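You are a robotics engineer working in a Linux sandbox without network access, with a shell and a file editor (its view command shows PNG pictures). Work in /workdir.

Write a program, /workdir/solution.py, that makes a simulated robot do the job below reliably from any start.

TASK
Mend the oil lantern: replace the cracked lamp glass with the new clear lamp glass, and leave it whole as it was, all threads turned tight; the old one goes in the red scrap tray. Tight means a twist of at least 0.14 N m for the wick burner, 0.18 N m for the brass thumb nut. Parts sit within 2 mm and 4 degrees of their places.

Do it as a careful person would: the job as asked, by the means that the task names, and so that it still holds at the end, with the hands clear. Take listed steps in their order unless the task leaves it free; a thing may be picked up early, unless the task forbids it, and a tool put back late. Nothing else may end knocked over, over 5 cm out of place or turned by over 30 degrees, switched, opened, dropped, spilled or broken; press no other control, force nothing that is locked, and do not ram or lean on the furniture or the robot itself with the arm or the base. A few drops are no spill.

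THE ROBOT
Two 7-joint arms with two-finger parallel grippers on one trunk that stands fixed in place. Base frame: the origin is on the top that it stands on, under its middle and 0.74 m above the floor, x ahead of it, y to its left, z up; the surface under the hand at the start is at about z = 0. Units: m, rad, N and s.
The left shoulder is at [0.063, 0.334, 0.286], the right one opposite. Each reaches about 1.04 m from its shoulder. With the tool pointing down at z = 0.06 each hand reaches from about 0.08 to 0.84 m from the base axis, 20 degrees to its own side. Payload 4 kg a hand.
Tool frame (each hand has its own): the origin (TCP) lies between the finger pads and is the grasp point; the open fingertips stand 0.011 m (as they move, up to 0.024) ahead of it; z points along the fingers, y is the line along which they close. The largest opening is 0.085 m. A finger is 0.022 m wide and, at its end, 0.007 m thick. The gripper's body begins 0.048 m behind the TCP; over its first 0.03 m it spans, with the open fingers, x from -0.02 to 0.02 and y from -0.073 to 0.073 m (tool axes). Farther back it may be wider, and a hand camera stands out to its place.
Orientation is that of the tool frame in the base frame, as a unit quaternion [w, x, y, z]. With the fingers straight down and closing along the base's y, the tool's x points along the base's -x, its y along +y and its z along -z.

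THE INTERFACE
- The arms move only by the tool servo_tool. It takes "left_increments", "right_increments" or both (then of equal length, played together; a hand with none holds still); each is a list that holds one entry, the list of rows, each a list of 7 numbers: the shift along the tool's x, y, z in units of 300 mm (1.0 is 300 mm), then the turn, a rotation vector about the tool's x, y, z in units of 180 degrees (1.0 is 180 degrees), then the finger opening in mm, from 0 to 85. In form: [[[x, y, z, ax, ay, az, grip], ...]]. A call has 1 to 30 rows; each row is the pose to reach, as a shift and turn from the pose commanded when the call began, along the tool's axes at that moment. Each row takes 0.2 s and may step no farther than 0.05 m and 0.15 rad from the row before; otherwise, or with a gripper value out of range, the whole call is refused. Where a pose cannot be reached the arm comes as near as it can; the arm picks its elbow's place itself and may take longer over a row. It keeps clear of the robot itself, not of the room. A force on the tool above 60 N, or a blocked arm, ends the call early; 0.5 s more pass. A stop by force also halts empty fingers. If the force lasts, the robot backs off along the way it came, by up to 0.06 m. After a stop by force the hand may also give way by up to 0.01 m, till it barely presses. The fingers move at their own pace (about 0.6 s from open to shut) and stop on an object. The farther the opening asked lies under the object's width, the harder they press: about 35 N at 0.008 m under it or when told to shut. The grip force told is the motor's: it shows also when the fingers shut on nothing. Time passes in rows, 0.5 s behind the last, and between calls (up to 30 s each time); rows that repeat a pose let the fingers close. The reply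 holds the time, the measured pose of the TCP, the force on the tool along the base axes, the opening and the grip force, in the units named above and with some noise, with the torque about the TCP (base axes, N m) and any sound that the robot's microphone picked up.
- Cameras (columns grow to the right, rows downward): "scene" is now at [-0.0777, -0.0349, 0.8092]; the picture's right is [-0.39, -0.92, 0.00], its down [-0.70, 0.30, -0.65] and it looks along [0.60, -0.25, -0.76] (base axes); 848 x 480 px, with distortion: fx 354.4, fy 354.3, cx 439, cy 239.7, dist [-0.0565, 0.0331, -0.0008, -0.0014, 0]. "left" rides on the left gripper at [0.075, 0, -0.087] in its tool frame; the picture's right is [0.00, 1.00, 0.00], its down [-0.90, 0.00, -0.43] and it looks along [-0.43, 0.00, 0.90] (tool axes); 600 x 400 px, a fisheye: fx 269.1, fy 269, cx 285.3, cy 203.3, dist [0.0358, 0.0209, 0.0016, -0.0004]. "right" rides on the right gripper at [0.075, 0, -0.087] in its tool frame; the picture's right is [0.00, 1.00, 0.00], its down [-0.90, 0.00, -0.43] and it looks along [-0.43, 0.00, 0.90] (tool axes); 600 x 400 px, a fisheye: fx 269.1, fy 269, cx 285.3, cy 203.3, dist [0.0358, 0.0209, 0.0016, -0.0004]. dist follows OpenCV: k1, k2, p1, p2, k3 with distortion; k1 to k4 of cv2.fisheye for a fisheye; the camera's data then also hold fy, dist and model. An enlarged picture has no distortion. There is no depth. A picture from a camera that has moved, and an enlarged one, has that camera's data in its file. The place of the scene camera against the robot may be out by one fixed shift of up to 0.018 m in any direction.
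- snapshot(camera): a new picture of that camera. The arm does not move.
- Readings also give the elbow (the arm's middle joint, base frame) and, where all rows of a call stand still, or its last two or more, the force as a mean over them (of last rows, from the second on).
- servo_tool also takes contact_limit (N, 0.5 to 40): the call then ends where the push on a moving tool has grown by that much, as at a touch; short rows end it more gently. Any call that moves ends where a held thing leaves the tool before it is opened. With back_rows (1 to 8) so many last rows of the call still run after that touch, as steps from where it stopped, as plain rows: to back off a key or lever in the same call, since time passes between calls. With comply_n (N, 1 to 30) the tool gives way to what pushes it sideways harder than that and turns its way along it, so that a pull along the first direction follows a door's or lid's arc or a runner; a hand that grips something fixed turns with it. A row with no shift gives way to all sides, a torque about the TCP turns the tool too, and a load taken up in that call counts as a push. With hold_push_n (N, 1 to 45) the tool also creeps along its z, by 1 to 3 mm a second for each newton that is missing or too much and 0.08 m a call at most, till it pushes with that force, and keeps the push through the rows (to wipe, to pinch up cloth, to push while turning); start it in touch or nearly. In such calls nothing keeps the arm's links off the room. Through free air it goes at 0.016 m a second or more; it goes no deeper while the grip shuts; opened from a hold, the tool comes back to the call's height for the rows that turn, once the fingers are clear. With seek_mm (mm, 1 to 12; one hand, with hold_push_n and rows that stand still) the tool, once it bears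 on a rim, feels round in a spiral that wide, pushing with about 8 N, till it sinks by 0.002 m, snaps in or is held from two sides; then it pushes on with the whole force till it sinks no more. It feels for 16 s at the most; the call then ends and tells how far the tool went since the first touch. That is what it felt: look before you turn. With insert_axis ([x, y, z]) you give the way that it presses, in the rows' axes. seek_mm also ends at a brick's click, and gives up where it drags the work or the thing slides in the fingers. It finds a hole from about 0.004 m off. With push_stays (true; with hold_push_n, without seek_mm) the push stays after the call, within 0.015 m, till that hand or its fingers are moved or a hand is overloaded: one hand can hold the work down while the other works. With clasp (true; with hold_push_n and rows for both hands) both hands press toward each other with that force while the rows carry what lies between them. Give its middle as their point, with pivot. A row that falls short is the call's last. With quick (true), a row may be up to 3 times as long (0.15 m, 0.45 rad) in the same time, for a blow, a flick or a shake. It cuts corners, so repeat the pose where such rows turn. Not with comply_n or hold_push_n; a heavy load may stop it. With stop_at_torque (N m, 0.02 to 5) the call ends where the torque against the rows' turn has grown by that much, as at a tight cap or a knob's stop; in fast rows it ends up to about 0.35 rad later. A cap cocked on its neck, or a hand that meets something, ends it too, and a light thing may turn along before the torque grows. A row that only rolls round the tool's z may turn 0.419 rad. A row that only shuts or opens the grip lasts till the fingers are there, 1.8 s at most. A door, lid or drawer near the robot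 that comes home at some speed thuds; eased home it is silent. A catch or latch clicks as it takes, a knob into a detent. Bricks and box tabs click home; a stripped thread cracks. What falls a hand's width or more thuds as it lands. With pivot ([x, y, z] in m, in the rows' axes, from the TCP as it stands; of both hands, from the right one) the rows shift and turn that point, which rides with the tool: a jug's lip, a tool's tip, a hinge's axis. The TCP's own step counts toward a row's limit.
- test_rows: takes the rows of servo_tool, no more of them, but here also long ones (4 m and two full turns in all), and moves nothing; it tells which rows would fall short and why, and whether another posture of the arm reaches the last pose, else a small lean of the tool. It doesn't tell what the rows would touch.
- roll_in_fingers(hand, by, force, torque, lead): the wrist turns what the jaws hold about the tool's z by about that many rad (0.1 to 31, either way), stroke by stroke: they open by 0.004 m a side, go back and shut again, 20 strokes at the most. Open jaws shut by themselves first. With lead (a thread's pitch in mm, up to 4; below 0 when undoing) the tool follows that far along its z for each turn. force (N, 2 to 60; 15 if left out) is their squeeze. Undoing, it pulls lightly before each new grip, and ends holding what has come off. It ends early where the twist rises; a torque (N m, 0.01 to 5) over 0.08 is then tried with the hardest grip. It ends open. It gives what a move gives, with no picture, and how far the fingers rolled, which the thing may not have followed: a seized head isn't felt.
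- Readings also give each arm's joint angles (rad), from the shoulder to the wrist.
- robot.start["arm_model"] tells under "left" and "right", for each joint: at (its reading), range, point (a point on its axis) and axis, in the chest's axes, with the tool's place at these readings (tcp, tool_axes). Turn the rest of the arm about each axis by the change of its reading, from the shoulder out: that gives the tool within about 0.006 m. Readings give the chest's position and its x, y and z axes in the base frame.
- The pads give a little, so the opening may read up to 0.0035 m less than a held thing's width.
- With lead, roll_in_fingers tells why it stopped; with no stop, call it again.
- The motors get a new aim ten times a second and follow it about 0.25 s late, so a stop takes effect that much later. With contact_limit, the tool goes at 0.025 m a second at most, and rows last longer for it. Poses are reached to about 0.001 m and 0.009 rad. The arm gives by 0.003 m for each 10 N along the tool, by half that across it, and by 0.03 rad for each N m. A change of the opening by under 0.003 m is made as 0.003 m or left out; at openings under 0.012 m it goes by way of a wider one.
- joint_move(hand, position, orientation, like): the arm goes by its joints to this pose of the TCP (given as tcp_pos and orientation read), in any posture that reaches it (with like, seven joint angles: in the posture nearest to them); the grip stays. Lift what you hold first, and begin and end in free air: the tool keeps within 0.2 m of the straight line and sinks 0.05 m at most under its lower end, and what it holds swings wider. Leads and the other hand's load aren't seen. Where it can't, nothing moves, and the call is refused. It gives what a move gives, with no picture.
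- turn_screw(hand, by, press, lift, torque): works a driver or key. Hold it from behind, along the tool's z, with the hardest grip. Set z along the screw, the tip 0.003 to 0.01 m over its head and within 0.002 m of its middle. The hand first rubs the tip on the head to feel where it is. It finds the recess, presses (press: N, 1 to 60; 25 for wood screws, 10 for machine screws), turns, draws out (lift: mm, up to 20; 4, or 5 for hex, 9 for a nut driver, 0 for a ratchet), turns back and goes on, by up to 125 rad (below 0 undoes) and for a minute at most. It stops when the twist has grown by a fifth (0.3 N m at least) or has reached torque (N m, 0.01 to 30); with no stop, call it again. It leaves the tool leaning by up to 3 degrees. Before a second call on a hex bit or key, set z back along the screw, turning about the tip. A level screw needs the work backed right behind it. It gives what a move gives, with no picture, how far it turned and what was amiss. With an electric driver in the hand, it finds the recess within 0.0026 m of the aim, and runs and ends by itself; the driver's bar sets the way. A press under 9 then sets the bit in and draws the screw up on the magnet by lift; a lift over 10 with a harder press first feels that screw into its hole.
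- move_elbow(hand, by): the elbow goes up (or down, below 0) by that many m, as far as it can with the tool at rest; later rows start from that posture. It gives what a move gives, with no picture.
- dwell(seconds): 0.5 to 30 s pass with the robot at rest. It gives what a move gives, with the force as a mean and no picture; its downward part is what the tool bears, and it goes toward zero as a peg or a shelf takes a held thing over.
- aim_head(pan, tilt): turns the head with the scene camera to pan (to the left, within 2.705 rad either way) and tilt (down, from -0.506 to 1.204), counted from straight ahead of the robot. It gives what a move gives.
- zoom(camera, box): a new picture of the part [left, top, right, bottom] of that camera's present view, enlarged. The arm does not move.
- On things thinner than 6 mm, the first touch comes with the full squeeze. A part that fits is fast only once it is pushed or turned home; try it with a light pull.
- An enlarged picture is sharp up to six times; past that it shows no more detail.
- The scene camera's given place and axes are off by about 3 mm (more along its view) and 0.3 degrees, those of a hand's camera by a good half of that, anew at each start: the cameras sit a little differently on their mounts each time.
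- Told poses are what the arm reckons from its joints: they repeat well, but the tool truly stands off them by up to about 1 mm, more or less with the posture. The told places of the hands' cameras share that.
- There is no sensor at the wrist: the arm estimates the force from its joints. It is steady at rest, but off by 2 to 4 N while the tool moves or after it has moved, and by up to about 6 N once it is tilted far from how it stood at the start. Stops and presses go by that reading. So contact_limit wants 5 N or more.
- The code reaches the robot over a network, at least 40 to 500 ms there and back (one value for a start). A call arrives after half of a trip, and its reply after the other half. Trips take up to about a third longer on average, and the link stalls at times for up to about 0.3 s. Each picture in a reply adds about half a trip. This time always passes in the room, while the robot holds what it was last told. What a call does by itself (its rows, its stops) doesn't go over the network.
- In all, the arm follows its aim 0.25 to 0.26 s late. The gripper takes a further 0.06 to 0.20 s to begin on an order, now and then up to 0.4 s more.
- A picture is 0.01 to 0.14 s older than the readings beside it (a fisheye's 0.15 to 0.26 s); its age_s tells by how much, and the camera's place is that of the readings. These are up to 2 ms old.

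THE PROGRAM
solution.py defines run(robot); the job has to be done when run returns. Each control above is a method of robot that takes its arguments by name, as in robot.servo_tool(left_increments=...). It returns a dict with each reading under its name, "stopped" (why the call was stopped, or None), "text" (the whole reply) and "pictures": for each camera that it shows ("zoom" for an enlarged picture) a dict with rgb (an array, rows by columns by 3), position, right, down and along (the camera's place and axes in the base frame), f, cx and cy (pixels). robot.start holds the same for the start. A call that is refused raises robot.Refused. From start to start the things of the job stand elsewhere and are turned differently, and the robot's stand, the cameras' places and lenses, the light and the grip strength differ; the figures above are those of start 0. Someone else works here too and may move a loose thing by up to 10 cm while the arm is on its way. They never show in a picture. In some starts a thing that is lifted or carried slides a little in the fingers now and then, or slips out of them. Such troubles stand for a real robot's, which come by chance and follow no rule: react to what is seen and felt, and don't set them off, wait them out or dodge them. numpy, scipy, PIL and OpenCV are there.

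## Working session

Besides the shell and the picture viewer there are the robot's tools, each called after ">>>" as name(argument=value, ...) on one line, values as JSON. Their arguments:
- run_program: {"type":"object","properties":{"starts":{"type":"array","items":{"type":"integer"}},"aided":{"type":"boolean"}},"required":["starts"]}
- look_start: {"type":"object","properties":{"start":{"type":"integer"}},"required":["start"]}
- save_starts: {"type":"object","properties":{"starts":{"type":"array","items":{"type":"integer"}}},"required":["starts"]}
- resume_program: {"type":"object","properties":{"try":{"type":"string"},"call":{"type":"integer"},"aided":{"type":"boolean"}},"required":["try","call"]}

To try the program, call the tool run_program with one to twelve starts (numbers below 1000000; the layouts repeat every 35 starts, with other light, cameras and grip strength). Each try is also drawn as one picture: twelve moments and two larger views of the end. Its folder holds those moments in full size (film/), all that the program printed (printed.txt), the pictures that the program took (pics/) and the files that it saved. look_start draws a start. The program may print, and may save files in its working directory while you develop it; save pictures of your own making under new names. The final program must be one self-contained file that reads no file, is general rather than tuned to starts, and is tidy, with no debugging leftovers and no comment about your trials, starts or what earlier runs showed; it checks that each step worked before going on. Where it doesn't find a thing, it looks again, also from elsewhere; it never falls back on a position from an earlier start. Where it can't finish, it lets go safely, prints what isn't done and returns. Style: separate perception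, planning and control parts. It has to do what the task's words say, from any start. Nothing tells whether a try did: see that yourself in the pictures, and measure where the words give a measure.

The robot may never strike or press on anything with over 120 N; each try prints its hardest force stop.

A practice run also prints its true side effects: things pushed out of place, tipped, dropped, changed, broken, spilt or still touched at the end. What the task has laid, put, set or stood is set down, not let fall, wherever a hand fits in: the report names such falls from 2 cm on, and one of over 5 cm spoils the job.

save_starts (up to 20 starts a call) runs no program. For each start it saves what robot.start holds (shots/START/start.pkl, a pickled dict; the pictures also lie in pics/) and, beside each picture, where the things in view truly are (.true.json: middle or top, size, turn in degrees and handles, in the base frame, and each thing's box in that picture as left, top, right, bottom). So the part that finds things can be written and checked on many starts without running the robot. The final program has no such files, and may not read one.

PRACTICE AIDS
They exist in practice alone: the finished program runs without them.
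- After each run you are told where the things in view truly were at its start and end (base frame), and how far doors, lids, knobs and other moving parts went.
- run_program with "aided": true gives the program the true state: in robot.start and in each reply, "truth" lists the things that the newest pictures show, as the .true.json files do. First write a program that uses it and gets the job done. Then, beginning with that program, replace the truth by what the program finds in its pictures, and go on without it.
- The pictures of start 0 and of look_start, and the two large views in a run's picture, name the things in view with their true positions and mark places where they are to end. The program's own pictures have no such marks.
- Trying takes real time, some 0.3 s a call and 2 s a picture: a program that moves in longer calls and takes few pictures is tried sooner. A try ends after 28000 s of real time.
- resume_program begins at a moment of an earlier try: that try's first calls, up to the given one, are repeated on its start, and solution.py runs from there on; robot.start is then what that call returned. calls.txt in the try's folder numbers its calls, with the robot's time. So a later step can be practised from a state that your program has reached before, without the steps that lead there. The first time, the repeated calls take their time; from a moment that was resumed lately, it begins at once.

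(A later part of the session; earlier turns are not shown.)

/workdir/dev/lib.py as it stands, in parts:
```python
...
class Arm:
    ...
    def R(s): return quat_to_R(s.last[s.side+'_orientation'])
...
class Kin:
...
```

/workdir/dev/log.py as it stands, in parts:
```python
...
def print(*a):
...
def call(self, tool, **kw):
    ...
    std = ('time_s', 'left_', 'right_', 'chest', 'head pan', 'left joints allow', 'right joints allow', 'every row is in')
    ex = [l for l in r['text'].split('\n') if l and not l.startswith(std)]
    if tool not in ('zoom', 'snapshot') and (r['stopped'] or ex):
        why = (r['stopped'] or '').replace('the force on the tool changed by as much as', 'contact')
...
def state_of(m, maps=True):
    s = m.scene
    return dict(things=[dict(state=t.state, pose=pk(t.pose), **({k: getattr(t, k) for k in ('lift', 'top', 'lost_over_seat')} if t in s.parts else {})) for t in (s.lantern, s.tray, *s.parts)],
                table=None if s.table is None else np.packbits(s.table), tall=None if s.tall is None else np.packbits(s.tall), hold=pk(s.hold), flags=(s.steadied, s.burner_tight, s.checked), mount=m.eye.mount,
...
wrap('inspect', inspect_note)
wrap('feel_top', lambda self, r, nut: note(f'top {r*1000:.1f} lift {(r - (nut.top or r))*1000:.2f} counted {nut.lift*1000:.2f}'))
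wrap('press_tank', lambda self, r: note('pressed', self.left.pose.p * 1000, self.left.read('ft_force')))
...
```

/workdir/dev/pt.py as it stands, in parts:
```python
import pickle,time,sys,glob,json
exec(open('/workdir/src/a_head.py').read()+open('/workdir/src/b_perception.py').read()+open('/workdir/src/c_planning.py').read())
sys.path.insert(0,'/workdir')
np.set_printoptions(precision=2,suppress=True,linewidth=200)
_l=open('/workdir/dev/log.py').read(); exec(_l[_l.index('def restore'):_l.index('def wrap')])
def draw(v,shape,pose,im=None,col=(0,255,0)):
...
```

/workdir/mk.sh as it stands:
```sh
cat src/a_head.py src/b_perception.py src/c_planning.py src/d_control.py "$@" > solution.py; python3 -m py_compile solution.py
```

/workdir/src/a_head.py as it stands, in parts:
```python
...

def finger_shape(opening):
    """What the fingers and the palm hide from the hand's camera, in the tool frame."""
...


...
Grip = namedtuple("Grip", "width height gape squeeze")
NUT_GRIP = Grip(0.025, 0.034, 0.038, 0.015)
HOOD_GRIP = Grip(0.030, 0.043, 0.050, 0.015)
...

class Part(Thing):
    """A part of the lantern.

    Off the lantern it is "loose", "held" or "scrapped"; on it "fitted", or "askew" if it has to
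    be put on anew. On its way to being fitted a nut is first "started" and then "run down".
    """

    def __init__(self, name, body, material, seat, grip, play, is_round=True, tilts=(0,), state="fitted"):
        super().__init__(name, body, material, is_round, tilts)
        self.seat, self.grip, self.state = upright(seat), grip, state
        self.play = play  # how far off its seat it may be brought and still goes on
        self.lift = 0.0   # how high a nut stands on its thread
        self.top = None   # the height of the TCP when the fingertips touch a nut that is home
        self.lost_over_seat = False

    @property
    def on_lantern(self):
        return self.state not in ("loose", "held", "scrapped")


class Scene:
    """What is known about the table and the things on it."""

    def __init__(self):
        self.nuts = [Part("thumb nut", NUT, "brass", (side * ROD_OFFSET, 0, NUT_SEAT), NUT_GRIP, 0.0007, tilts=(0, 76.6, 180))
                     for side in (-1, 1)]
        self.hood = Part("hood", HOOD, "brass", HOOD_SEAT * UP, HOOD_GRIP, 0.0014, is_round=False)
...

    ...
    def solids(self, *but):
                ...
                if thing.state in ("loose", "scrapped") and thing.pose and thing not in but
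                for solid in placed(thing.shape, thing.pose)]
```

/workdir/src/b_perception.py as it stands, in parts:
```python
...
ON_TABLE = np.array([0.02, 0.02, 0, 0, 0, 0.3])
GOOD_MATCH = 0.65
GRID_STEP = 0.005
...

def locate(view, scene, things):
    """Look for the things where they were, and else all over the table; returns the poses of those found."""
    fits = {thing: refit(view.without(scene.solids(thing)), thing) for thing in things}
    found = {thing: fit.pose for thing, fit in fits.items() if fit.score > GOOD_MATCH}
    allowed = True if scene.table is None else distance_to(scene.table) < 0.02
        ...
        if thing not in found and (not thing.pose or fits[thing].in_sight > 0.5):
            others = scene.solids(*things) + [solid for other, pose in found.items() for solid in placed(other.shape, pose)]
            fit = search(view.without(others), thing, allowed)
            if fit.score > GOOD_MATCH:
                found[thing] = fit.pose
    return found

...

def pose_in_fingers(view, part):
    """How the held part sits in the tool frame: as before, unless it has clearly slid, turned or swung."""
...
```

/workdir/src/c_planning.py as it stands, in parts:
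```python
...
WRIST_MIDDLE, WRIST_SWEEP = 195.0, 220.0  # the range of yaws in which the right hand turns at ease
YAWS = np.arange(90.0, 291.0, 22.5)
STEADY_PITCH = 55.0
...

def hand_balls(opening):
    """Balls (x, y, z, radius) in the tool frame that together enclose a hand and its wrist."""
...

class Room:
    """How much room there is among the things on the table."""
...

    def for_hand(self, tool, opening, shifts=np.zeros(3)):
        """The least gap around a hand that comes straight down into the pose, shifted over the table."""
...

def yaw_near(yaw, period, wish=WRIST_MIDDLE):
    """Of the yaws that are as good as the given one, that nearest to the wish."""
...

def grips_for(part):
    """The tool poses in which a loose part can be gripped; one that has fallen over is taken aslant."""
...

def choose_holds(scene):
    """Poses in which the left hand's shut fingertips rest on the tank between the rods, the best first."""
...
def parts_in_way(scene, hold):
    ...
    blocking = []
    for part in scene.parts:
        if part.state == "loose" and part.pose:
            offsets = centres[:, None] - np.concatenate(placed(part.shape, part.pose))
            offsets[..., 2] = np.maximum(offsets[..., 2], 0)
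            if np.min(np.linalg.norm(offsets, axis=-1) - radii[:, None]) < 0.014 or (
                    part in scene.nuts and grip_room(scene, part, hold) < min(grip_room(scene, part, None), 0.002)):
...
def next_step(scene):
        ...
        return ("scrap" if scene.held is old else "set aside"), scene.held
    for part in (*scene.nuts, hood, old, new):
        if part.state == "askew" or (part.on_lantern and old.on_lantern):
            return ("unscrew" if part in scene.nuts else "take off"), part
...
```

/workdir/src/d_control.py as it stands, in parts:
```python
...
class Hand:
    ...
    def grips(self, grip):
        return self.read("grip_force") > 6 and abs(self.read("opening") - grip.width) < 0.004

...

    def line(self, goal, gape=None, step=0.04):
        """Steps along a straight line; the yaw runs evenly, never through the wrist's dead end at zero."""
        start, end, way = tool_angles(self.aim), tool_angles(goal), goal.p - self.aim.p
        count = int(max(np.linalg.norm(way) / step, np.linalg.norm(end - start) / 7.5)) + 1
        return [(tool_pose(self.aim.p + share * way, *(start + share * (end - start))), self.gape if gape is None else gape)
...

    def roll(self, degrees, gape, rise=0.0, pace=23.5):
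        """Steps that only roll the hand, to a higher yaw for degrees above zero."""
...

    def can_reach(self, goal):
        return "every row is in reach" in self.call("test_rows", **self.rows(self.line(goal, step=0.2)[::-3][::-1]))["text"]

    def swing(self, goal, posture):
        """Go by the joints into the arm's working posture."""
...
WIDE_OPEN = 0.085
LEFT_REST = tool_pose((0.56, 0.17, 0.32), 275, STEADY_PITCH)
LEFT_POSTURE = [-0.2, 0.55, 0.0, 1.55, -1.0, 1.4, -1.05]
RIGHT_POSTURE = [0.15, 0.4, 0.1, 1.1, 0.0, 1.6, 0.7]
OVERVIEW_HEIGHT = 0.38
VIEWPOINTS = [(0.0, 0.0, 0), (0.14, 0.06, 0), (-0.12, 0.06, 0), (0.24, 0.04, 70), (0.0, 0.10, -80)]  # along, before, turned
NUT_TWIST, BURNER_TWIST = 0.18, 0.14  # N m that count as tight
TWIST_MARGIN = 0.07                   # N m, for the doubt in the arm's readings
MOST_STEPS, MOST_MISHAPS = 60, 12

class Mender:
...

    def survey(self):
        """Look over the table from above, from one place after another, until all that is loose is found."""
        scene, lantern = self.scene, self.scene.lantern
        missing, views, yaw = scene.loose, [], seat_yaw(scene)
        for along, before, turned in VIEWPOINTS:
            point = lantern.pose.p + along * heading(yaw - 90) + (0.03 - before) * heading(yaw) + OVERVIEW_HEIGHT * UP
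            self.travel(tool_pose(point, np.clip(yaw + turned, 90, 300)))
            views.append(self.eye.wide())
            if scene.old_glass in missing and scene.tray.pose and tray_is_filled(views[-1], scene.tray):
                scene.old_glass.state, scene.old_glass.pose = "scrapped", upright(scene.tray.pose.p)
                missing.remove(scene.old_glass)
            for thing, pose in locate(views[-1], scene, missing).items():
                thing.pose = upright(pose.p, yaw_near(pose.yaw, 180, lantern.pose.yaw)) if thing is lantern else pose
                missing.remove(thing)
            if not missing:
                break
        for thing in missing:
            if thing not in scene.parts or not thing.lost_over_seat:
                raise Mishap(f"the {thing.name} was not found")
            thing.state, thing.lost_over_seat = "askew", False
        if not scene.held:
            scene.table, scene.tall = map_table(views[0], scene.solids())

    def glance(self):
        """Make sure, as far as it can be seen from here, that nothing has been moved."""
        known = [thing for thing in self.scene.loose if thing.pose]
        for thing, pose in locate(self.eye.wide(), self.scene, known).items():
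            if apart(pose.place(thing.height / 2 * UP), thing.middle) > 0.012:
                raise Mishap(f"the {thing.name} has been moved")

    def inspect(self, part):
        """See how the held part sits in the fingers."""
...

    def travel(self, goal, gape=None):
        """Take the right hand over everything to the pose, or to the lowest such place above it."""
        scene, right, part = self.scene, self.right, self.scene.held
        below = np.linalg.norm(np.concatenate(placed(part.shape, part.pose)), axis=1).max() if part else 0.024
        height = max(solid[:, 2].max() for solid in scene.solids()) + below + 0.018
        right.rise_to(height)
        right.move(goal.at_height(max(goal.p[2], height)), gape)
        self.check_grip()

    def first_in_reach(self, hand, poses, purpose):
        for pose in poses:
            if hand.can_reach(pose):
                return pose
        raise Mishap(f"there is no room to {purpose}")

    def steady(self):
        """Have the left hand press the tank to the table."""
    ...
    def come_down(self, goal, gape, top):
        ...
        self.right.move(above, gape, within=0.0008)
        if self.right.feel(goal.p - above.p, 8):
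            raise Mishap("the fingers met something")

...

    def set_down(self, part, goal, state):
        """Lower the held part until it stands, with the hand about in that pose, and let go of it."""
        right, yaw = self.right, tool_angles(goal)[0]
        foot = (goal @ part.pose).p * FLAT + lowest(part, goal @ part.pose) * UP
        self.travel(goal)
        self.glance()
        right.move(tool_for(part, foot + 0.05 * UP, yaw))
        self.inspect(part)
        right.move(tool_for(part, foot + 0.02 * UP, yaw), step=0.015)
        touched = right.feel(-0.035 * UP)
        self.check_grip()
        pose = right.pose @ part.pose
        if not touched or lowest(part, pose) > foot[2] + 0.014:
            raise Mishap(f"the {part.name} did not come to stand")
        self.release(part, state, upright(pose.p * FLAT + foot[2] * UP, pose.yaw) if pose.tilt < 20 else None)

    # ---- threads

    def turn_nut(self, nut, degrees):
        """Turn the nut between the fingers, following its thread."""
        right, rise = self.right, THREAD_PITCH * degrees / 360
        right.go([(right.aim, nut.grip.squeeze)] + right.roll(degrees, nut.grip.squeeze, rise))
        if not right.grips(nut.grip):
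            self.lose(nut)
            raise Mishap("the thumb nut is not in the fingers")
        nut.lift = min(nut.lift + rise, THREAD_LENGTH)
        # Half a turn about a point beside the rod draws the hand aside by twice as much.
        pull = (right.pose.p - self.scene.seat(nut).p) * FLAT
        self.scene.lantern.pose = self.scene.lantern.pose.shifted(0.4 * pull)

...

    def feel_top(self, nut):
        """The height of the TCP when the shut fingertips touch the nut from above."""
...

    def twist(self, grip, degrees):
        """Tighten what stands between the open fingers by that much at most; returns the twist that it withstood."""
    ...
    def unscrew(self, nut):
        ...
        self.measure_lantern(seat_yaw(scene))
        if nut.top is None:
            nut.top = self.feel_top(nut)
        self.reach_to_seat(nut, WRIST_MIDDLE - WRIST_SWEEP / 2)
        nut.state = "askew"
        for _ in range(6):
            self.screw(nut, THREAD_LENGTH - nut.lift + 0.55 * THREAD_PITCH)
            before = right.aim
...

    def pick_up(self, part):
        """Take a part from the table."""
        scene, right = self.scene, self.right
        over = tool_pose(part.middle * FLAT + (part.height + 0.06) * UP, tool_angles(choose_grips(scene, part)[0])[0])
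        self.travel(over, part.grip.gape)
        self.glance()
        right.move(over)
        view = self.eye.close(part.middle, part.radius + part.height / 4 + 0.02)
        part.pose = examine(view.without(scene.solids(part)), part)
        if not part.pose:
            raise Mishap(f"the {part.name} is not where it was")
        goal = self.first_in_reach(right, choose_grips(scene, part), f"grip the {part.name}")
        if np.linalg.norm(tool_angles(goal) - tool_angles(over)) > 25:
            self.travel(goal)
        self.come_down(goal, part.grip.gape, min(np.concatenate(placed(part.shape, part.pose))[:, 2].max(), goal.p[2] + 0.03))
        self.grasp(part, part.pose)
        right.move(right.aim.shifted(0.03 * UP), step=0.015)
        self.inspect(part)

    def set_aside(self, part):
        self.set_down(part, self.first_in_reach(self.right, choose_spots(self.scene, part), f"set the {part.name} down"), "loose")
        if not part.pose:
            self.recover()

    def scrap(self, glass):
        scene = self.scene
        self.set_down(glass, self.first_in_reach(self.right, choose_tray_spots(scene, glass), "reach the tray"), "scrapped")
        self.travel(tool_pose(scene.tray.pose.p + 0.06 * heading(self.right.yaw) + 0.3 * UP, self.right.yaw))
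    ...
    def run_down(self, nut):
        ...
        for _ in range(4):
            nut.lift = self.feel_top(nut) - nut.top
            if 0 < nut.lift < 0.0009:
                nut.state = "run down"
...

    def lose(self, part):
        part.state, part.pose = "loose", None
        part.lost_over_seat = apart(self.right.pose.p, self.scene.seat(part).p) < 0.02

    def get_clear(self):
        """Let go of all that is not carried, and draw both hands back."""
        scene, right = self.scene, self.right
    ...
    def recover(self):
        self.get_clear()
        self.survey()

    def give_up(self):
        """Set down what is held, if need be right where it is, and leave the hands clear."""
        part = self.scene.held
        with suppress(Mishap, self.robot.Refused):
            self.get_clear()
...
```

```bash
cd /workdir && mkdir -p old/v2 && cp src/*.py old/v2/ && python3 - <<'E'
def edit(p, pairs):
    s=open(p).read()
    for a,b in pairs:
        if isinstance(a,tuple):
            i=s.index(a[0]); j=s.index(a[1],i); s=s[:i]+b+s[j:]
        else:
            assert s.count(a)==1,(p,a,s.count(a)); s=s.replace(a,b)
    open(p,'w').write(s)

edit('src/a_head.py',[
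('NUT_GRIP = Grip(0.025, 0.034, 0.038, 0.015)','NUT_GRIP = Grip(0.025, 0.034, 0.038, 0.006)'),
('''def finger_shape(opening):''','''FINGERTIP_EDGE = np.array([0.011, 0.0, 0.024])  # in the tool frame, with the fingers shut


def finger_shape(opening):'''),
(('class Part(Thing):','class Scene:'),'''class Part(Thing):
    """A part of the lantern.

    Off the lantern it is "loose", "held" or "scrapped"; on it "fitted", or "askew" if it has to
    be put on anew, or "dropped" while it is open whether it has fallen back onto its seat.
    On its way to being fitted a nut is first "started" and then "run down".
    """

    def __init__(self, name, body, material, seat, grip, play, is_round=True, tilts=(0,), state="fitted"):
        super().__init__(name, body, material, is_round, tilts)
        self.seat, self.grip, self.state = upright(seat), grip, state
        self.play = play  # how far off its seat it may be brought and still goes on
        self.lift = 0.0   # how high it stands over its seat
        self.top = seat[2] + self.height + FINGERTIP_EDGE[2]  # the TCP's height when the fingertips touch it there

    @property
    def on_lantern(self):
        return self.state not in ("loose", "held", "scrapped")

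    @property
    def has_fallen_over(self):
        return self.state == "loose" and self.pose is not None and self.pose.tilt > 20


'''),
('''        self.nuts = [Part("thumb nut", NUT, "brass", (side * ROD_OFFSET, 0, NUT_SEAT), NUT_GRIP, 0.0007, tilts=(0, 76.6, 180))
                     for side in (-1, 1)]''','''        self.nuts = [Part("thumb nut", NUT, "brass", (side * ROD_OFFSET, 0, NUT_SEAT), NUT_GRIP, 0.0007,
                          tilts=(0, 76.6, 90, 180)) for side in (-1, 1)]'''),
('''                for solid in placed(thing.shape, thing.pose)]''','''                for solid in placed(thing.shape, thing.pose)]

    def around(self, thing, *but):
        """The solids before which the thing can't be made out; brass stands out from the tray."""
        return self.solids(thing, *but, self.tray if thing.material == "brass" else None)'''),
])

edit('src/b_perception.py',[
(('def locate(view','def pose_in_fingers'),'''def examine(view, thing, near):
    """The best fit of the thing in a close view: as it was, or else in any way near that point."""
    fit = refit(view, thing)
    if fit.score < 0.9:
        fit = max(fit, search(view, thing, np.linalg.norm((GRID - near) * FLAT, axis=-1) < 0.04), key=lambda fit: fit.score)
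    return fit


def locate(view, look_closer, scene, things):
    """Look for the things where they were, and else all over the table; returns the fits of those found.

    What seems to be the thing in a new place is fitted in an enlarged picture, which look_closer takes.
    """
    fits = {thing: refit(view.without(scene.around(thing)), thing) for thing in things}
    found = {thing: fit for thing, fit in fits.items() if fit.score > GOOD_MATCH}
    allowed = True if scene.table is None else distance_to(scene.table) < 0.02
    for thing in things:
        if thing in found or (thing.pose and fits[thing].in_sight < 0.5):
            continue
        others = scene.around(thing, *things) + [solid for other, fit in found.items()
                                                 for solid in placed(other.shape, fit.pose) if other is not scene.tray]
        for place in likely_places([view.without(others)], thing.shape, thing.material, 5, allowed):
            close = look_closer(place + thing.height / 2 * UP, thing.radius + thing.height / 2 + 0.02)
            fit = examine(close.without(others), thing, place)
            if fit.score > SURE_MATCH:
                found[thing] = fit
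                break
    return found


'''),
('GOOD_MATCH = 0.65','GOOD_MATCH, SURE_MATCH = 0.65, 0.75'),
])

edit('src/c_planning.py',[
(('YAWS = np.arange','def hand_balls'),'''YAWS = np.arange(45.0, 316.0, 22.5)
STEADY_PITCH = 55.0                  # of the left hand on the tank
GRIP_PITCH, MOST_PITCH = 40.0, 45.0  # of the right hand when it rights what has fallen over
SHOULDER = np.array([0.063, -0.334, 0.286])
UPPER_ARM, FOREARM, WRIST_TO_TCP = 0.42, 0.314, 0.31
LOWEST_ELBOW = 0.42                  # that keeps the upper arm above all things on the table


'''),
('''class Room:''','''def elbow_for(wrist):
    """Where the right elbow is when it stands as high as it can."""
    far = np.linalg.norm(wrist - SHOULDER, axis=-1, keepdims=True)
    forward = (wrist - SHOULDER) / far
    upward = (UP - forward * forward[..., 2:]) / np.sqrt(1.0001 - forward[..., 2:] ** 2)
    along = np.clip((far ** 2 + UPPER_ARM ** 2 - FOREARM ** 2) / (2 * far), -UPPER_ARM, UPPER_ARM)
    return SHOULDER + along * forward + np.sqrt(UPPER_ARM ** 2 - along ** 2) * upward


class Room:'''),
(('    def for_hand(self','def yaw_near'),'''    def for_arm(self, tool, opening, shifts=np.zeros(3)):
        """The least gap around the right hand and forearm on their way straight down into the pose.

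        The pose is shifted over the table by each of the shifts. Where the arm would be strained the gap is -1.
        """
        poses = (tool, tool_pose(tool.p, tool_angles(tool)[0])) if abs(tool_angles(tool)[1]) > 5 else (tool,)
        centres = [(pose.place(ball[:3]), ball[3]) for pose in poses for ball in hand_balls(opening)]
        gaps = [self.beside(shifts + centre, centre[2] - radius) - radius for centre, radius in centres]
        wrist = tool.place(-WRIST_TO_TCP * UP)
        elbow = elbow_for(shifts + wrist)
        forearm = elbow - shifts - wrist
        gaps += [self.beside(shifts + wrist + share * forearm, wrist[2] + share * (LOWEST_ELBOW - wrist[2]) - 0.06) - 0.06
                 for share in (0, 0.25, 0.5)]
        at_ease = (elbow[..., 2] > LOWEST_ELBOW) & (forearm @ tool.R[:, 2] < 0.25 * FOREARM)
        return np.where(at_ease, np.min(gaps, axis=0), -1.0)


'''),
(('def grips_for(part)','def choose_holds'),'''def grips_for(part, pose, aslant=False):
    """The tool poses in which a part that rests in that pose can be gripped: from above, or aslant to right it."""
    if pose.tilt < 20:
        yaws = YAWS if part.is_round else (pose.yaw + np.array([90, 270])) % 360
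        return [tool_pose(pose.p + part.grip.height * UP, yaw) for yaw in yaws if YAWS[0] <= yaw <= YAWS[-1]]
    if pose.tilt > 135:  # a nut on its head is taken by the shank
        point, depth = pose.place(0.008 * UP), 0.013
        angles = [(yaw, side * GRIP_PITCH) for yaw in YAWS for side in (-1, 1)]
    else:
        point = pose.place((part.height - part.grip.width / 4) * UP)
        depth, toward_top = min(point[2] - 0.003, 0.018), bearing(pose.R[:, 2])
        angles = [(toward_top, -GRIP_PITCH), ((toward_top + 180) % 360, GRIP_PITCH)]
    return [tool_pose(point - depth * UP, yaw, pitch * aslant) @ Pose(-FINGERTIP_EDGE * [np.sign(pitch) * aslant, 1, 1])
            for yaw, pitch in angles if YAWS[0] - 10 <= yaw <= YAWS[-1] + 10]


def choose_grips(scene, part):
    """The tool poses for gripping a loose part: first those that let it be righted, then those with the most room."""
    room = Room(scene, part, scene.steadied and scene.hold)

    def ranked(aslant, least_gap):
        gaps = [(room.for_arm(tool, part.grip.gape), tool) for tool in grips_for(part, part.pose, aslant)]
        gaps.sort(key=lambda gap: 4e-5 * abs(tool_angles(gap[1])[0] - WRIST_MIDDLE) - min(gap[0], 0.03))
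        return [tool for gap, tool in gaps if gap > least_gap]

    return (ranked(True, 0.002) if part.has_fallen_over and part is not scene.old_glass else []) + ranked(False, -0.025)


def grip_room(scene, part, hold):
    room = Room(scene, part, hold)
    return max(room.for_arm(tool, part.grip.gape) for tool in grips_for(part, part.pose))


def swing_of(part):
    """By how much the held part leans in the fingers: the pitch of the hand that sets it upright."""
    return np.degrees(np.arctan2(-part.pose.R[0, 2], -part.pose.R[2, 2]))


def release_pitches(part):
    """The pitches of the hand at which the held part can be left to rest, the most upright way first."""
    needed = [swing_of(part) - np.copysign(tilt, swing_of(part)) for tilt in part.tilts]
    return [np.clip(pitch, -MOST_PITCH, MOST_PITCH) for pitch in needed if abs(pitch) < max(MOST_PITCH + 12, min(np.abs(needed)) + 1)]


def tool_for(part, point, yaw, pitch=None):
    """The tool pose that brings the held part down on that point; upright, unless a pitch is given."""
    tool = tool_pose(np.zeros(3), yaw, swing_of(part) if pitch is None else pitch)
    pose = tool @ part.pose
    over_point = pose.place(part.height / 2 * UP * (pose.tilt > 20))
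    return tool.shifted(point - over_point * FLAT - lowest(part, pose) * UP)


def lowest(part, pose):
    return np.concatenate(placed(part.shape, pose))[:, 2].min()


def settled(part, pose):
    """How the part comes to rest when it is let go in that pose."""
    tilt = min(part.tilts, key=lambda tilt: abs(tilt - pose.tilt))
    yaw = bearing(pose.R[:, 2]) if tilt % 180 else pose.yaw
    return upright(pose.place(part.height / 2 * UP) * FLAT, yaw) @ resting(part.shape, tilt)


def choose_spots(scene, part):
    """Tool poses for setting the held part down on the table, the best first.

    A part that can't be righted in this grip is laid so that it can be gripped aslant next.
    """
    off_edge = distance_to(~scene.table & ~scene.tall)
    off_lantern = np.linalg.norm(GRID - scene.lantern.pose.p, axis=-1)
    is_upright = abs(swing_of(part)) < 20
    room = Room(scene, part, is_upright and scene.hold)
    around_part = room.beside(GRID, 0.0) - (part.radius if is_upright else np.hypot(part.radius, part.height / 2))
    liking = np.minimum(off_edge, 0.13) + np.minimum(around_part, 0.04) - 0.3 * np.abs(off_lantern - 0.16)
    allowed = scene.table & (off_edge > part.radius + 0.025) & (around_part > 0.008) & (off_lantern < 0.35)
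    choices = []
    for rank, pitch in enumerate(release_pitches(part)):
        for yaw in YAWS:
            tool = tool_for(part, np.zeros(3), yaw, pitch)
            gap, rest = room.for_arm(tool, part.grip.gape, GRID), settled(part, tool @ part.pose)
            if rest.tilt > 20 and abs(pitch) < 20:
                gap = np.minimum(gap, np.max([room.for_arm(grip, part.grip.gape, GRID) for grip in grips_for(part, rest, True)], axis=0))
            score = np.where(allowed & (gap > 0.004), liking + 5 * np.minimum(gap, 0.022), -np.inf)
            cell = np.unravel_index(np.argmax(score), score.shape)
            if np.isfinite(score[cell]):
                choices.append((score[cell] - rank - 2e-4 * abs(yaw - WRIST_MIDDLE), tool.shifted(GRID[cell])))
    return [tool for _, tool in sorted(choices, key=lambda choice: -choice[0])]


def choose_tray_spots(scene, part):
    """Tool poses for setting the held part squarely into the middle of the tray, the best first."""
    room, tray = Room(scene, scene.tray, scene.steadied and scene.hold), scene.tray.pose
    yaws = [yaw_near(tray.yaw, 90) + by for by in (0, -90, 90)]
    tools = [tool_for(part, tray.p + TRAY_FLOOR * UP, yaw, min(release_pitches(part), key=abs)) for yaw in yaws]
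    return sorted(tools, key=lambda tool: -min(room.for_arm(tool, part.grip.gape), 0.03))


'''),
('''    for part in (*scene.nuts, hood, old, new):
        if part.state == "askew"''','''    for part in scene.parts:
        if part.has_fallen_over:
            return "pick up", part
    for part in scene.parts:
        if part.state == "askew"'''),
])

edit('src/d_control.py',[
('''abs(self.read("opening") - grip.width) < 0.004''','''0.009 < self.read("opening") < grip.width + 0.004'''),
(('    def line(self','    def roll('),'''    def line(self, goal, gape=None, step=0.04):
        return [(pose, self.gape if gape is None else gape) for pose in straight_way(self.aim, goal, step, 7.5)]

'''),
(('    def can_reach(self','    def swing('),'''    def can_reach(self, *goals):
        """Whether the hand could go to the poses, one after the other."""
        way = [pose for start, goal in zip((self.aim, *goals), goals) for pose in straight_way(start, goal, 0.2, 22.5)]
        return "every row is in reach" in self.call("test_rows", **self.rows([(pose, self.gape) for pose in way]))["text"]

'''),
('LEFT_REST = tool_pose((0.56, 0.17, 0.32), 275, STEADY_PITCH)','LEFT_REST = tool_pose((0.56, 0.24, 0.32), 275, STEADY_PITCH)'),
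('MOST_STEPS, MOST_MISHAPS = 60, 12','MOST_STEPS, MOST_MISHAPS = 100, 20'),
(('    def survey(self):','    def inspect(self'),'''    def survey(self):
        """Look over the table from above, from one place after another, until all that is loose is found."""
        scene, lantern = self.scene, self.scene.lantern
        missing, views = scene.loose, []
        for choices in choose_viewpoints(scene):
            if not (viewpoint := next((pose for pose in choices if self.right.can_reach(pose)), None)):
                continue
            self.travel(viewpoint)
            views.append(self.eye.wide())
            if scene.old_glass in missing and scene.tray.pose and tray_is_filled(views[-1], scene.tray):
                scene.old_glass.state, scene.old_glass.pose = "scrapped", upright(scene.tray.pose.p)
                missing.remove(scene.old_glass)
            for thing, pose in locate(views[-1], self.eye.close, scene, missing).items():
                thing.pose = upright(pose.p, yaw_near(pose.yaw, 180, lantern.pose.yaw)) if thing is lantern else pose
                missing.remove(thing)
            if not missing:
                break
        else:
            raise Mishap(f"the {missing[0].name} was not found")
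        if not scene.held:
            scene.table, scene.tall = map_table(views[0], scene.solids())

    def glance(self):
        """Make sure, as far as it can be seen from here, that nothing has been moved."""
        known = [thing for thing in self.scene.loose if thing.pose]
        for thing, pose in locate(self.eye.wide(), self.eye.close, self.scene, known).items():
            if apart(pose.place(thing.height / 2 * UP), thing.middle) > 0.012:
                thing.pose = thing.pose if thing is self.scene.lantern else pose
                raise Mishap(f"the {thing.name} has been moved")

'''),
(('    def travel(self','    def steady(self'),'''    def travel(self, goal, gape=None):
        """Take the right hand over everything to a place above the pose."""
        right, above = self.right, pose_above(self.scene, goal)
        if right.aim.p[2] < travel_height(self.scene) - 0.001:
            right.move(pose_above(self.scene, right.aim))
        right.move(above, gape)
        self.check_grip()

    def first_in_reach(self, hand, poses, purpose):
        for pose in poses:
            if hand.can_reach(*([pose_above(self.scene, pose)] if hand is self.right else []), pose):
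                return pose
        raise Mishap(f"there is no room to {purpose}")

'''),
('''        if self.right.feel(goal.p - above.p, 8):
''','''        if self.right.feel(goal.p - above.p, 8) and self.right.pose.p[2] > goal.p[2] + 0.004:
'''),
(('    def set_down(self','    # ---- threads'),'''    def set_down(self, part, goal, state):
        """Lower the held part until it rests, with the hand about in that pose, and let go of it."""
        right, (yaw, pitch) = self.right, tool_angles(goal)
        spot = goal.p - tool_for(part, np.zeros(3), yaw, pitch).p
        self.travel(goal)
        self.glance()
        right.move(goal.shifted(0.05 * UP))
        self.inspect(part)
        pitch = min(release_pitches(part), key=lambda other: abs(other - pitch))
        right.move(tool_for(part, spot + 0.02 * UP, yaw, pitch), step=0.015)
        touched = right.feel(-0.035 * UP)
        self.check_grip()
        pose = right.pose @ part.pose
        if not touched or lowest(part, pose) > spot[2] + 0.014:
            raise Mishap(f"the {part.name} did not come to rest")
        self.release(part, state, settled(part, pose).shifted(spot * UP))

    def feel_lift(self, part):
        """Touch a part on the lantern with shut fingertips, to learn how high it stands over its seat."""
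        right, rim = self.right, GLASS_RADIUS * heading(seat_yaw(self.scene)) * (part.body is GLASS)
        above = tool_pose((self.scene.seat(part).p + rim) * FLAT + (part.top + part.lift + 0.009) * UP, WRIST_MIDDLE)
        self.travel(above, 0)
        right.move(above)
        if not right.feel(-(part.lift + 0.015) * UP, step=0.003):
            part.state, part.pose = "loose", None
            raise Mishap(f"the {part.name} is not on the lantern")
        part.lift = right.pose.p[2] - part.top

'''),
(('    def feel_top(self','    def twist(self'),''),
('''        if nut.top is None:
            nut.top = self.feel_top(nut)
''','''        if nut.state == "fitted":
            self.feel_lift(nut)
            nut.top, nut.lift = nut.top + nut.lift, 0.0
'''),
('self.screw(nut, THREAD_LENGTH - nut.lift + 0.55 * THREAD_PITCH)','self.screw(nut, max(THREAD_LENGTH - nut.lift, 0) + 0.55 * THREAD_PITCH)'),
(('    def pick_up(self','    def scrap(self'),'''    def pick_up(self, part):
        """Take a part from the table."""
        scene, right = self.scene, self.right
        over = self.first_in_reach(right, choose_lookouts(scene, part), f"look at the {part.name}")
        self.travel(over, part.grip.gape)
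        self.glance()
        right.move(over)
        view = self.eye.close(part.middle, part.radius + part.height / 4 + 0.02)
        fit = examine(view.without(scene.around(part)), part, part.middle)
        part.pose = fit.pose if fit.score > GOOD_MATCH else None
        if not part.pose:
            raise Mishap(f"the {part.name} is not where it was")
        if part.has_fallen_over:
            self.let_go_of_tank()
            right.call("move_elbow", hand=right.side, by=0.2)
        goal = self.first_in_reach(right, choose_grips(scene, part), f"grip the {part.name}")
        if np.linalg.norm(tool_angles(goal) - tool_angles(over)) > 25:
            self.travel(goal)
        self.come_down(goal, part.grip.gape, min(np.concatenate(placed(part.shape, part.pose))[:, 2].max(), goal.p[2] + 0.03))
        self.grasp(part, part.pose)
        right.move(right.aim.shifted(0.03 * UP), step=0.015)
        self.inspect(part)

    def set_aside(self, part):
        self.set_down(part, self.first_in_reach(self.right, choose_spots(self.scene, part), f"set the {part.name} down"), "loose")

'''),
('''            nut.lift = self.feel_top(nut) - nut.top
            if 0 <''','''            self.feel_lift(nut)
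            if 0 <'''),
('''            nut.lift = self.feel_top(nut) - nut.top
        tight''','''            self.feel_lift(nut)
        tight'''),
(('    def lose(self','    def get_clear'),'''    def lose(self, part):
        """Note that the part is gone from the fingers; over its seat, it may now sit on top of anything there."""
        over_seat = apart(self.right.pose.p, self.scene.seat(part).p) < 0.04
        part.state, part.pose, part.lift = ("dropped", None, 0.03) if over_seat else ("loose", None, 0.0)

'''),
('''        self.get_clear()
        self.survey()
''','''        self.get_clear()
        for part in self.scene.parts:
            if part.state == "dropped":
                self.feel_lift(part)
                part.state = "askew"
        self.survey()
'''),
('''OVERVIEW_HEIGHT = 0.38
VIEWPOINTS = [(0.0, 0.0, 0), (0.14, 0.06, 0), (-0.12, 0.06, 0), (0.24, 0.04, 70), (0.0, 0.10, -80)]  # along, before, turned
''',''),
])
edit('src/b_perception.py',[
('returns the fits of those found','returns the poses of those found'),
('found = {thing: fit for thing, fit in fits.items()','found = {thing: fit.pose for thing, fit in fits.items()'),
('''[solid for other, fit in found.items()
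                                                 for solid in placed(other.shape, fit.pose) if other is not scene.tray]''','''[solid for other, pose in found.items()
                                                 for solid in placed(other.shape, pose) if other is not scene.tray]'''),
('found[thing] = fit\n','found[thing] = fit.pose\n'),
])
edit('src/c_planning.py',[
('''SHOULDER = np''','''OVERVIEW_HEIGHT = 0.38
VIEWPOINTS = [(0.0, 0.0, 0), (0.14, 0.06, 0), (-0.12, 0.06, 0), (0.24, 0.04, 70), (0.0, 0.10, -80)]  # along, before, turned
SHOULDER = np'''),
('''def grips_for(part''','''def straight_way(start, goal, step, degrees):
    """Tool poses along a straight line; the yaw runs evenly, never through the wrist's dead end at zero."""
    angles, change, way = tool_angles(start), tool_angles(goal) - tool_angles(start), goal.p - start.p
    count = int(max(np.linalg.norm(way) / step, np.linalg.norm(change) / degrees)) + 1
    return [tool_pose(start.p + share * way, *(angles + share * change)) for share in np.arange(1, count + 1) / count]


def travel_height(scene):
    """The height of the TCP at which the right hand and its load pass over the lantern and its parts."""
    part = scene.held
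    below = np.linalg.norm(np.concatenate(placed(part.shape, part.pose)), axis=1).max() if part else FINGERTIP_EDGE[2]
    return max(solid[:, 2].max() for solid in scene.solids()) + below + 0.018


def pose_above(scene, tool):
    """The pose at travel height, or higher if the tool is, in which the fingers point down at it."""
    return tool_pose(tool.p * FLAT + max(tool.p[2], travel_height(scene)) * UP, tool_angles(tool)[0])


def choose_viewpoints(scene):
    """The places from which to look over the table: for each, a high tool pose and a lower one."""
    yaw = seat_yaw(scene)
    return [[tool_pose(scene.lantern.pose.p + along * heading(yaw - 90) + (0.03 - before) * heading(yaw) + height * UP,
                       np.clip(yaw + turned, 90, 300)) for height in (OVERVIEW_HEIGHT, OVERVIEW_HEIGHT - 0.07)]
            for along, before, turned in VIEWPOINTS]


def choose_lookouts(scene, part):
    """Tool poses from which to look closely at a loose part, the best first."""
    return [tool_pose(part.middle * FLAT + (part.height + 0.06) * UP, tool_angles(tool)[0]) for tool in choose_grips(scene, part)]


def grips_for(part'''),
])
edit('dev/log.py',[
("('lift', 'top', 'lost_over_seat')","('lift', 'top')"),
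("""wrap('feel_top', lambda self, r, nut: note(f'top {r*1000:.1f} lift {(r - (nut.top or r))*1000:.2f} counted {nut.lift*1000:.2f}'))""",
"""_fl = Mender.feel_lift
def feel_lift(self, part):
    before = part.lift; _fl(self, part); note(f'top {part.name} lift {part.lift*1000:.2f} counted {before*1000:.2f}')
Mender.feel_lift = feel_lift
_ex = examine
def examine(view, thing, near):
    f = _ex(view, thing, near); mid = f.pose.place(thing.height / 2 * UP) if f.pose else near; t = truth_of(NAMES[thing.name], mid)
    note(f'examine {thing.name} {(mid[:2] * 1000).round()} t{f.pose.tilt if f.pose else 0:.0f} m{f.match:.2f} s{f.in_sight:.2f}', f"true t{t['tilt']} err {apart(np.array(t['centre']), mid) * 1000:.1f}" if t else 'none')
    return f
Globals = globals(); Globals['examine'] = examine
def grasp_note(self, r, part, pose):
    if abs(swing_of(part)) > 20: note('grasp', tool_angles(self.right.pose), 'el', self.right.read('elbow')[2], np.array(self.right.read('joint angles')))
wrap('grasp', grasp_note)
_rel = Mender.release
def release(self, part, state, pose=None):
    if abs(swing_of(part) if part.state == 'held' else 0) > 20: note('release', self.right.pose.p * 1000, tool_angles(self.right.pose), 'el', self.right.read('elbow')[2], np.array(self.right.read('joint angles')))
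    _rel(self, part, state, pose)
Mender.release = release"""),
("""ex = [l for l in r['text'].split('\\n') if l and not l.startswith(std)]""","""ex = [l for l in r['text'].split('\\n') if l and not l.startswith(std + ('hardest press', 'stops so far'))]"""),
])
E
sh mk.sh dev/log.py dev/drop.py; grep -n "for_hand\|feel_top\|lost_over" src/*.py
cat > t16.py <<'E'
exec(open('dev/lib.py').read()); K0=Kin
exec(open('dev/pt.py').read())
K=K0(pickle.load(open('shots/11/start.pkl','rb')),'right')
def ik(t):
    y,p=tool_angles(t); q=np.array([0.15, 0.4, 0.1, 1.1, 0.0, 1.6, 0.7]); 
    for w in straight_way(tool_pose((0.5,-0.2,0.22),225),tool_pose(t.p*FLAT+.22*UP,y),0.05,10)+straight_way(tool_pose(t.p*FLAT+.22*UP,y),t,0.05,10):
        q=K.ik(w.p,w.R,q)
        if q is None: return 'X'
    return f'j6 {q[5]:.2f} j7 {q[6]:.2f} el {K.chain(q)[2][3][2]:.2f}'
rng=np.random.default_rng(int(sys.argv[1]))
for f in sys.argv[2:]:
  for name,tilt in (('nut',76.6),('nut',180),('glass',90)):
    v=loadv(f); s=v.scene; s.steadied=False
    for q in s.parts:
        if q.state=='held': q.state,q.pose='loose',None
    part=s.nuts[0] if name=='nut' else s.new_glass
    part.state='loose'; part.pose=None
    room=Room(s,part,None); ok=np.argwhere(s.table&(room.beside(GRID,0)>0.04)&(np.linalg.norm(GRID-s.lantern.pose.p,axis=-1)<0.3))
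    c=ok[rng.integers(len(ok))]; part.pose=upright(GRID[tuple(c)],rng.uniform(0,360))@resting(part.shape,tilt)
    print(f,name,tilt,part.middle)
    for k in range(6):
        if not part.has_fallen_over: break
        t0=time.time(); g=choose_grips(s,part)
        if not g: print('  no grip'); break
        g=g[0]; part.pose=g.inverse()@part.pose; part.state='held'
        sp=choose_spots(s,part)
        if not sp: print('  no spot'); break
        print('  grip',tool_angles(g).round(),ik(g),'| put',sp[0].p,tool_angles(sp[0]).round(),ik(sp[0]),len(sp),f'{time.time()-t0:.1f}s')
        part.pose=settled(part,sp[0]@part.pose); part.state='loose'
E
python3 t16.py 0 016_start14/v251 016_start21/v111 016_start23/v129
```

```text
016_start14/v251 nut 76.6 [ 0.71 -0.21  0.01]
  grip [277.  -0.] j6 1.13 j7 1.44 el 0.47 | put [ 0.45 -0.15  0.03] [202.  -0.] j6 0.53 j7 0.04 el 0.61 22 2.4s
  grip [202.  40.] j6 1.62 j7 0.03 el 0.46 | put [ 0.47 -0.12  0.04] [ 90. -37.] j6 1.19 j7 -2.18 el 0.48 31 1.4s
016_start14/v251 nut 180 [ 0.59 -0.42  0.02]
  grip [202.  -0.] j6 0.82 j7 0.68 el 0.56 | put [ 0.44 -0.15  0.04] [202.  -0.] j6 0.54 j7 0.03 el 0.62 13 12.1s
  grip [225.  40.] j6 1.56 j7 0.22 el 0.48 | put [ 0.47 -0.11  0.02] [ 90. -45.] j6 1.34 j7 -2.25 el 0.43 20 1.0s
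  grip [270.  -0.] j6 0.58 j7 1.02 el 0.60 | put [ 0.46 -0.11  0.03] [90. 13.] j6 0.56 j7 -1.27 el 0.60 18 2.5s
  grip [270.  40.] j6 1.33 j7 0.55 el 0.49 | put [ 0.47 -0.12  0.04] [ 90. -37.] j6 1.19 j7 -2.18 el 0.48 31 1.4s
016_start14/v251 glass 90 [ 0.38 -0.14  0.03]
  grip [113.  -0.] j6 0.43 j7 -1.26 el 0.63 | put [ 0.45 -0.14  0.03] [225.   0.] j6 0.55 j7 0.35 el 0.61 10 1.1s
  grip [225.  40.] j6 1.60 j7 0.22 el 0.46 | put [ 0.46 -0.16  0.09] [ 90. -45.] j6 1.26 j7 -2.21 el 0.50 19 1.0s
016_start21/v111 nut 76.6 [ 0.29 -0.24  0.01]
  grip [149.  -0.] X | put [ 0.4  -0.25  0.03] [270.  -0.] j6 0.36 j7 1.24 el 0.63 26 2.4s
  grip [270.  40.] j6 0.97 j7 0.41 el 0.56 | put [ 0.42 -0.26  0.04] [135. -37.] j6 0.04 j7 -1.97 el 0.55 39 1.4s
016_start21/v111 nut 180 [ 0.48 -0.01  0.02]
  grip [248.  -0.] j6 0.78 j7 0.48 el 0.57 | put [ 0.41 -0.22  0.04] [202.  -0.] j6 0.42 j7 0.17 el 0.64 13 12.0s
  grip [ 45. -40.] j6 1.38 j7 -2.54 el 0.49 | put [ 0.4  -0.26  0.02] [270.  45.] j6 1.01 j7 0.37 el 0.54 26 1.0s
  grip [270.  -0.] j6 0.34 j7 1.39 el 0.63 | put [ 0.34 -0.14  0.03] [68. 13.] j6 -0.01 j7 -1.45 el 0.63 26 2.3s
  grip [248.  40.] j6 1.28 j7 0.20 el 0.52 | put [ 0.42 -0.26  0.04] [135. -37.] j6 0.04 j7 -1.97 el 0.55 39 1.4s
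016_start21/v111 glass 90 [ 0.54 -0.1   0.03]
  grip [196. -40.] j6 -0.66 j7 -0.30 el 0.58 | put [ 0.45 -0.14  0.09] [202.  45.] j6 1.82 j7 0.01 el 0.47 26 0.9s
016_start23/v129 nut 76.6 [ 0.61 -0.19  0.01]
  grip [114.  -0.] j6 0.90 j7 -1.07 el 0.53 | put [ 0.4  -0.25  0.03] [248.   0.] j6 0.36 j7 0.92 el 0.63 26 2.4s
  grip [248.  40.] j6 1.16 j7 0.38 el 0.53 | put [ 0.46 -0.25  0.04] [ 90. -37.] j6 0.85 j7 -2.09 el 0.53 39 1.5s
016_start23/v129 nut 180 [ 0.83 -0.32  0.02]
  grip [158. -40.] X | put [ 0.4  -0.24  0.02] [248.  45.] j6 1.24 j7 0.35 el 0.51 26 1.0s
  grip [248.  -0.] j6 0.32 j7 1.01 el 0.63 | put [ 0.42 -0.12  0.03] [90. 13.] j6 0.45 j7 -1.22 el 0.62 24 2.3s
  grip [270.  40.] j6 1.27 j7 0.47 el 0.51 | put [ 0.46 -0.25  0.04] [ 90. -37.] j6 0.85 j7 -2.09 el 0.53 39 1.4s
016_start23/v129 glass 90 [ 0.53 -0.06  0.03]
  grip [192.  -0.] j6 0.86 j7 -0.20 el 0.55 | put [ 0.48 -0.09  0.03] [180.   0.] j6 0.67 j7 -0.38 el 0.59 13 1.1s
  grip [180.  40.] j6 1.73 j7 -0.29 el 0.42 | put [ 0.45 -0.09  0.09] [292. -45.] j6 0.82 j7 2.13 el 0.54 26 1.0s
```

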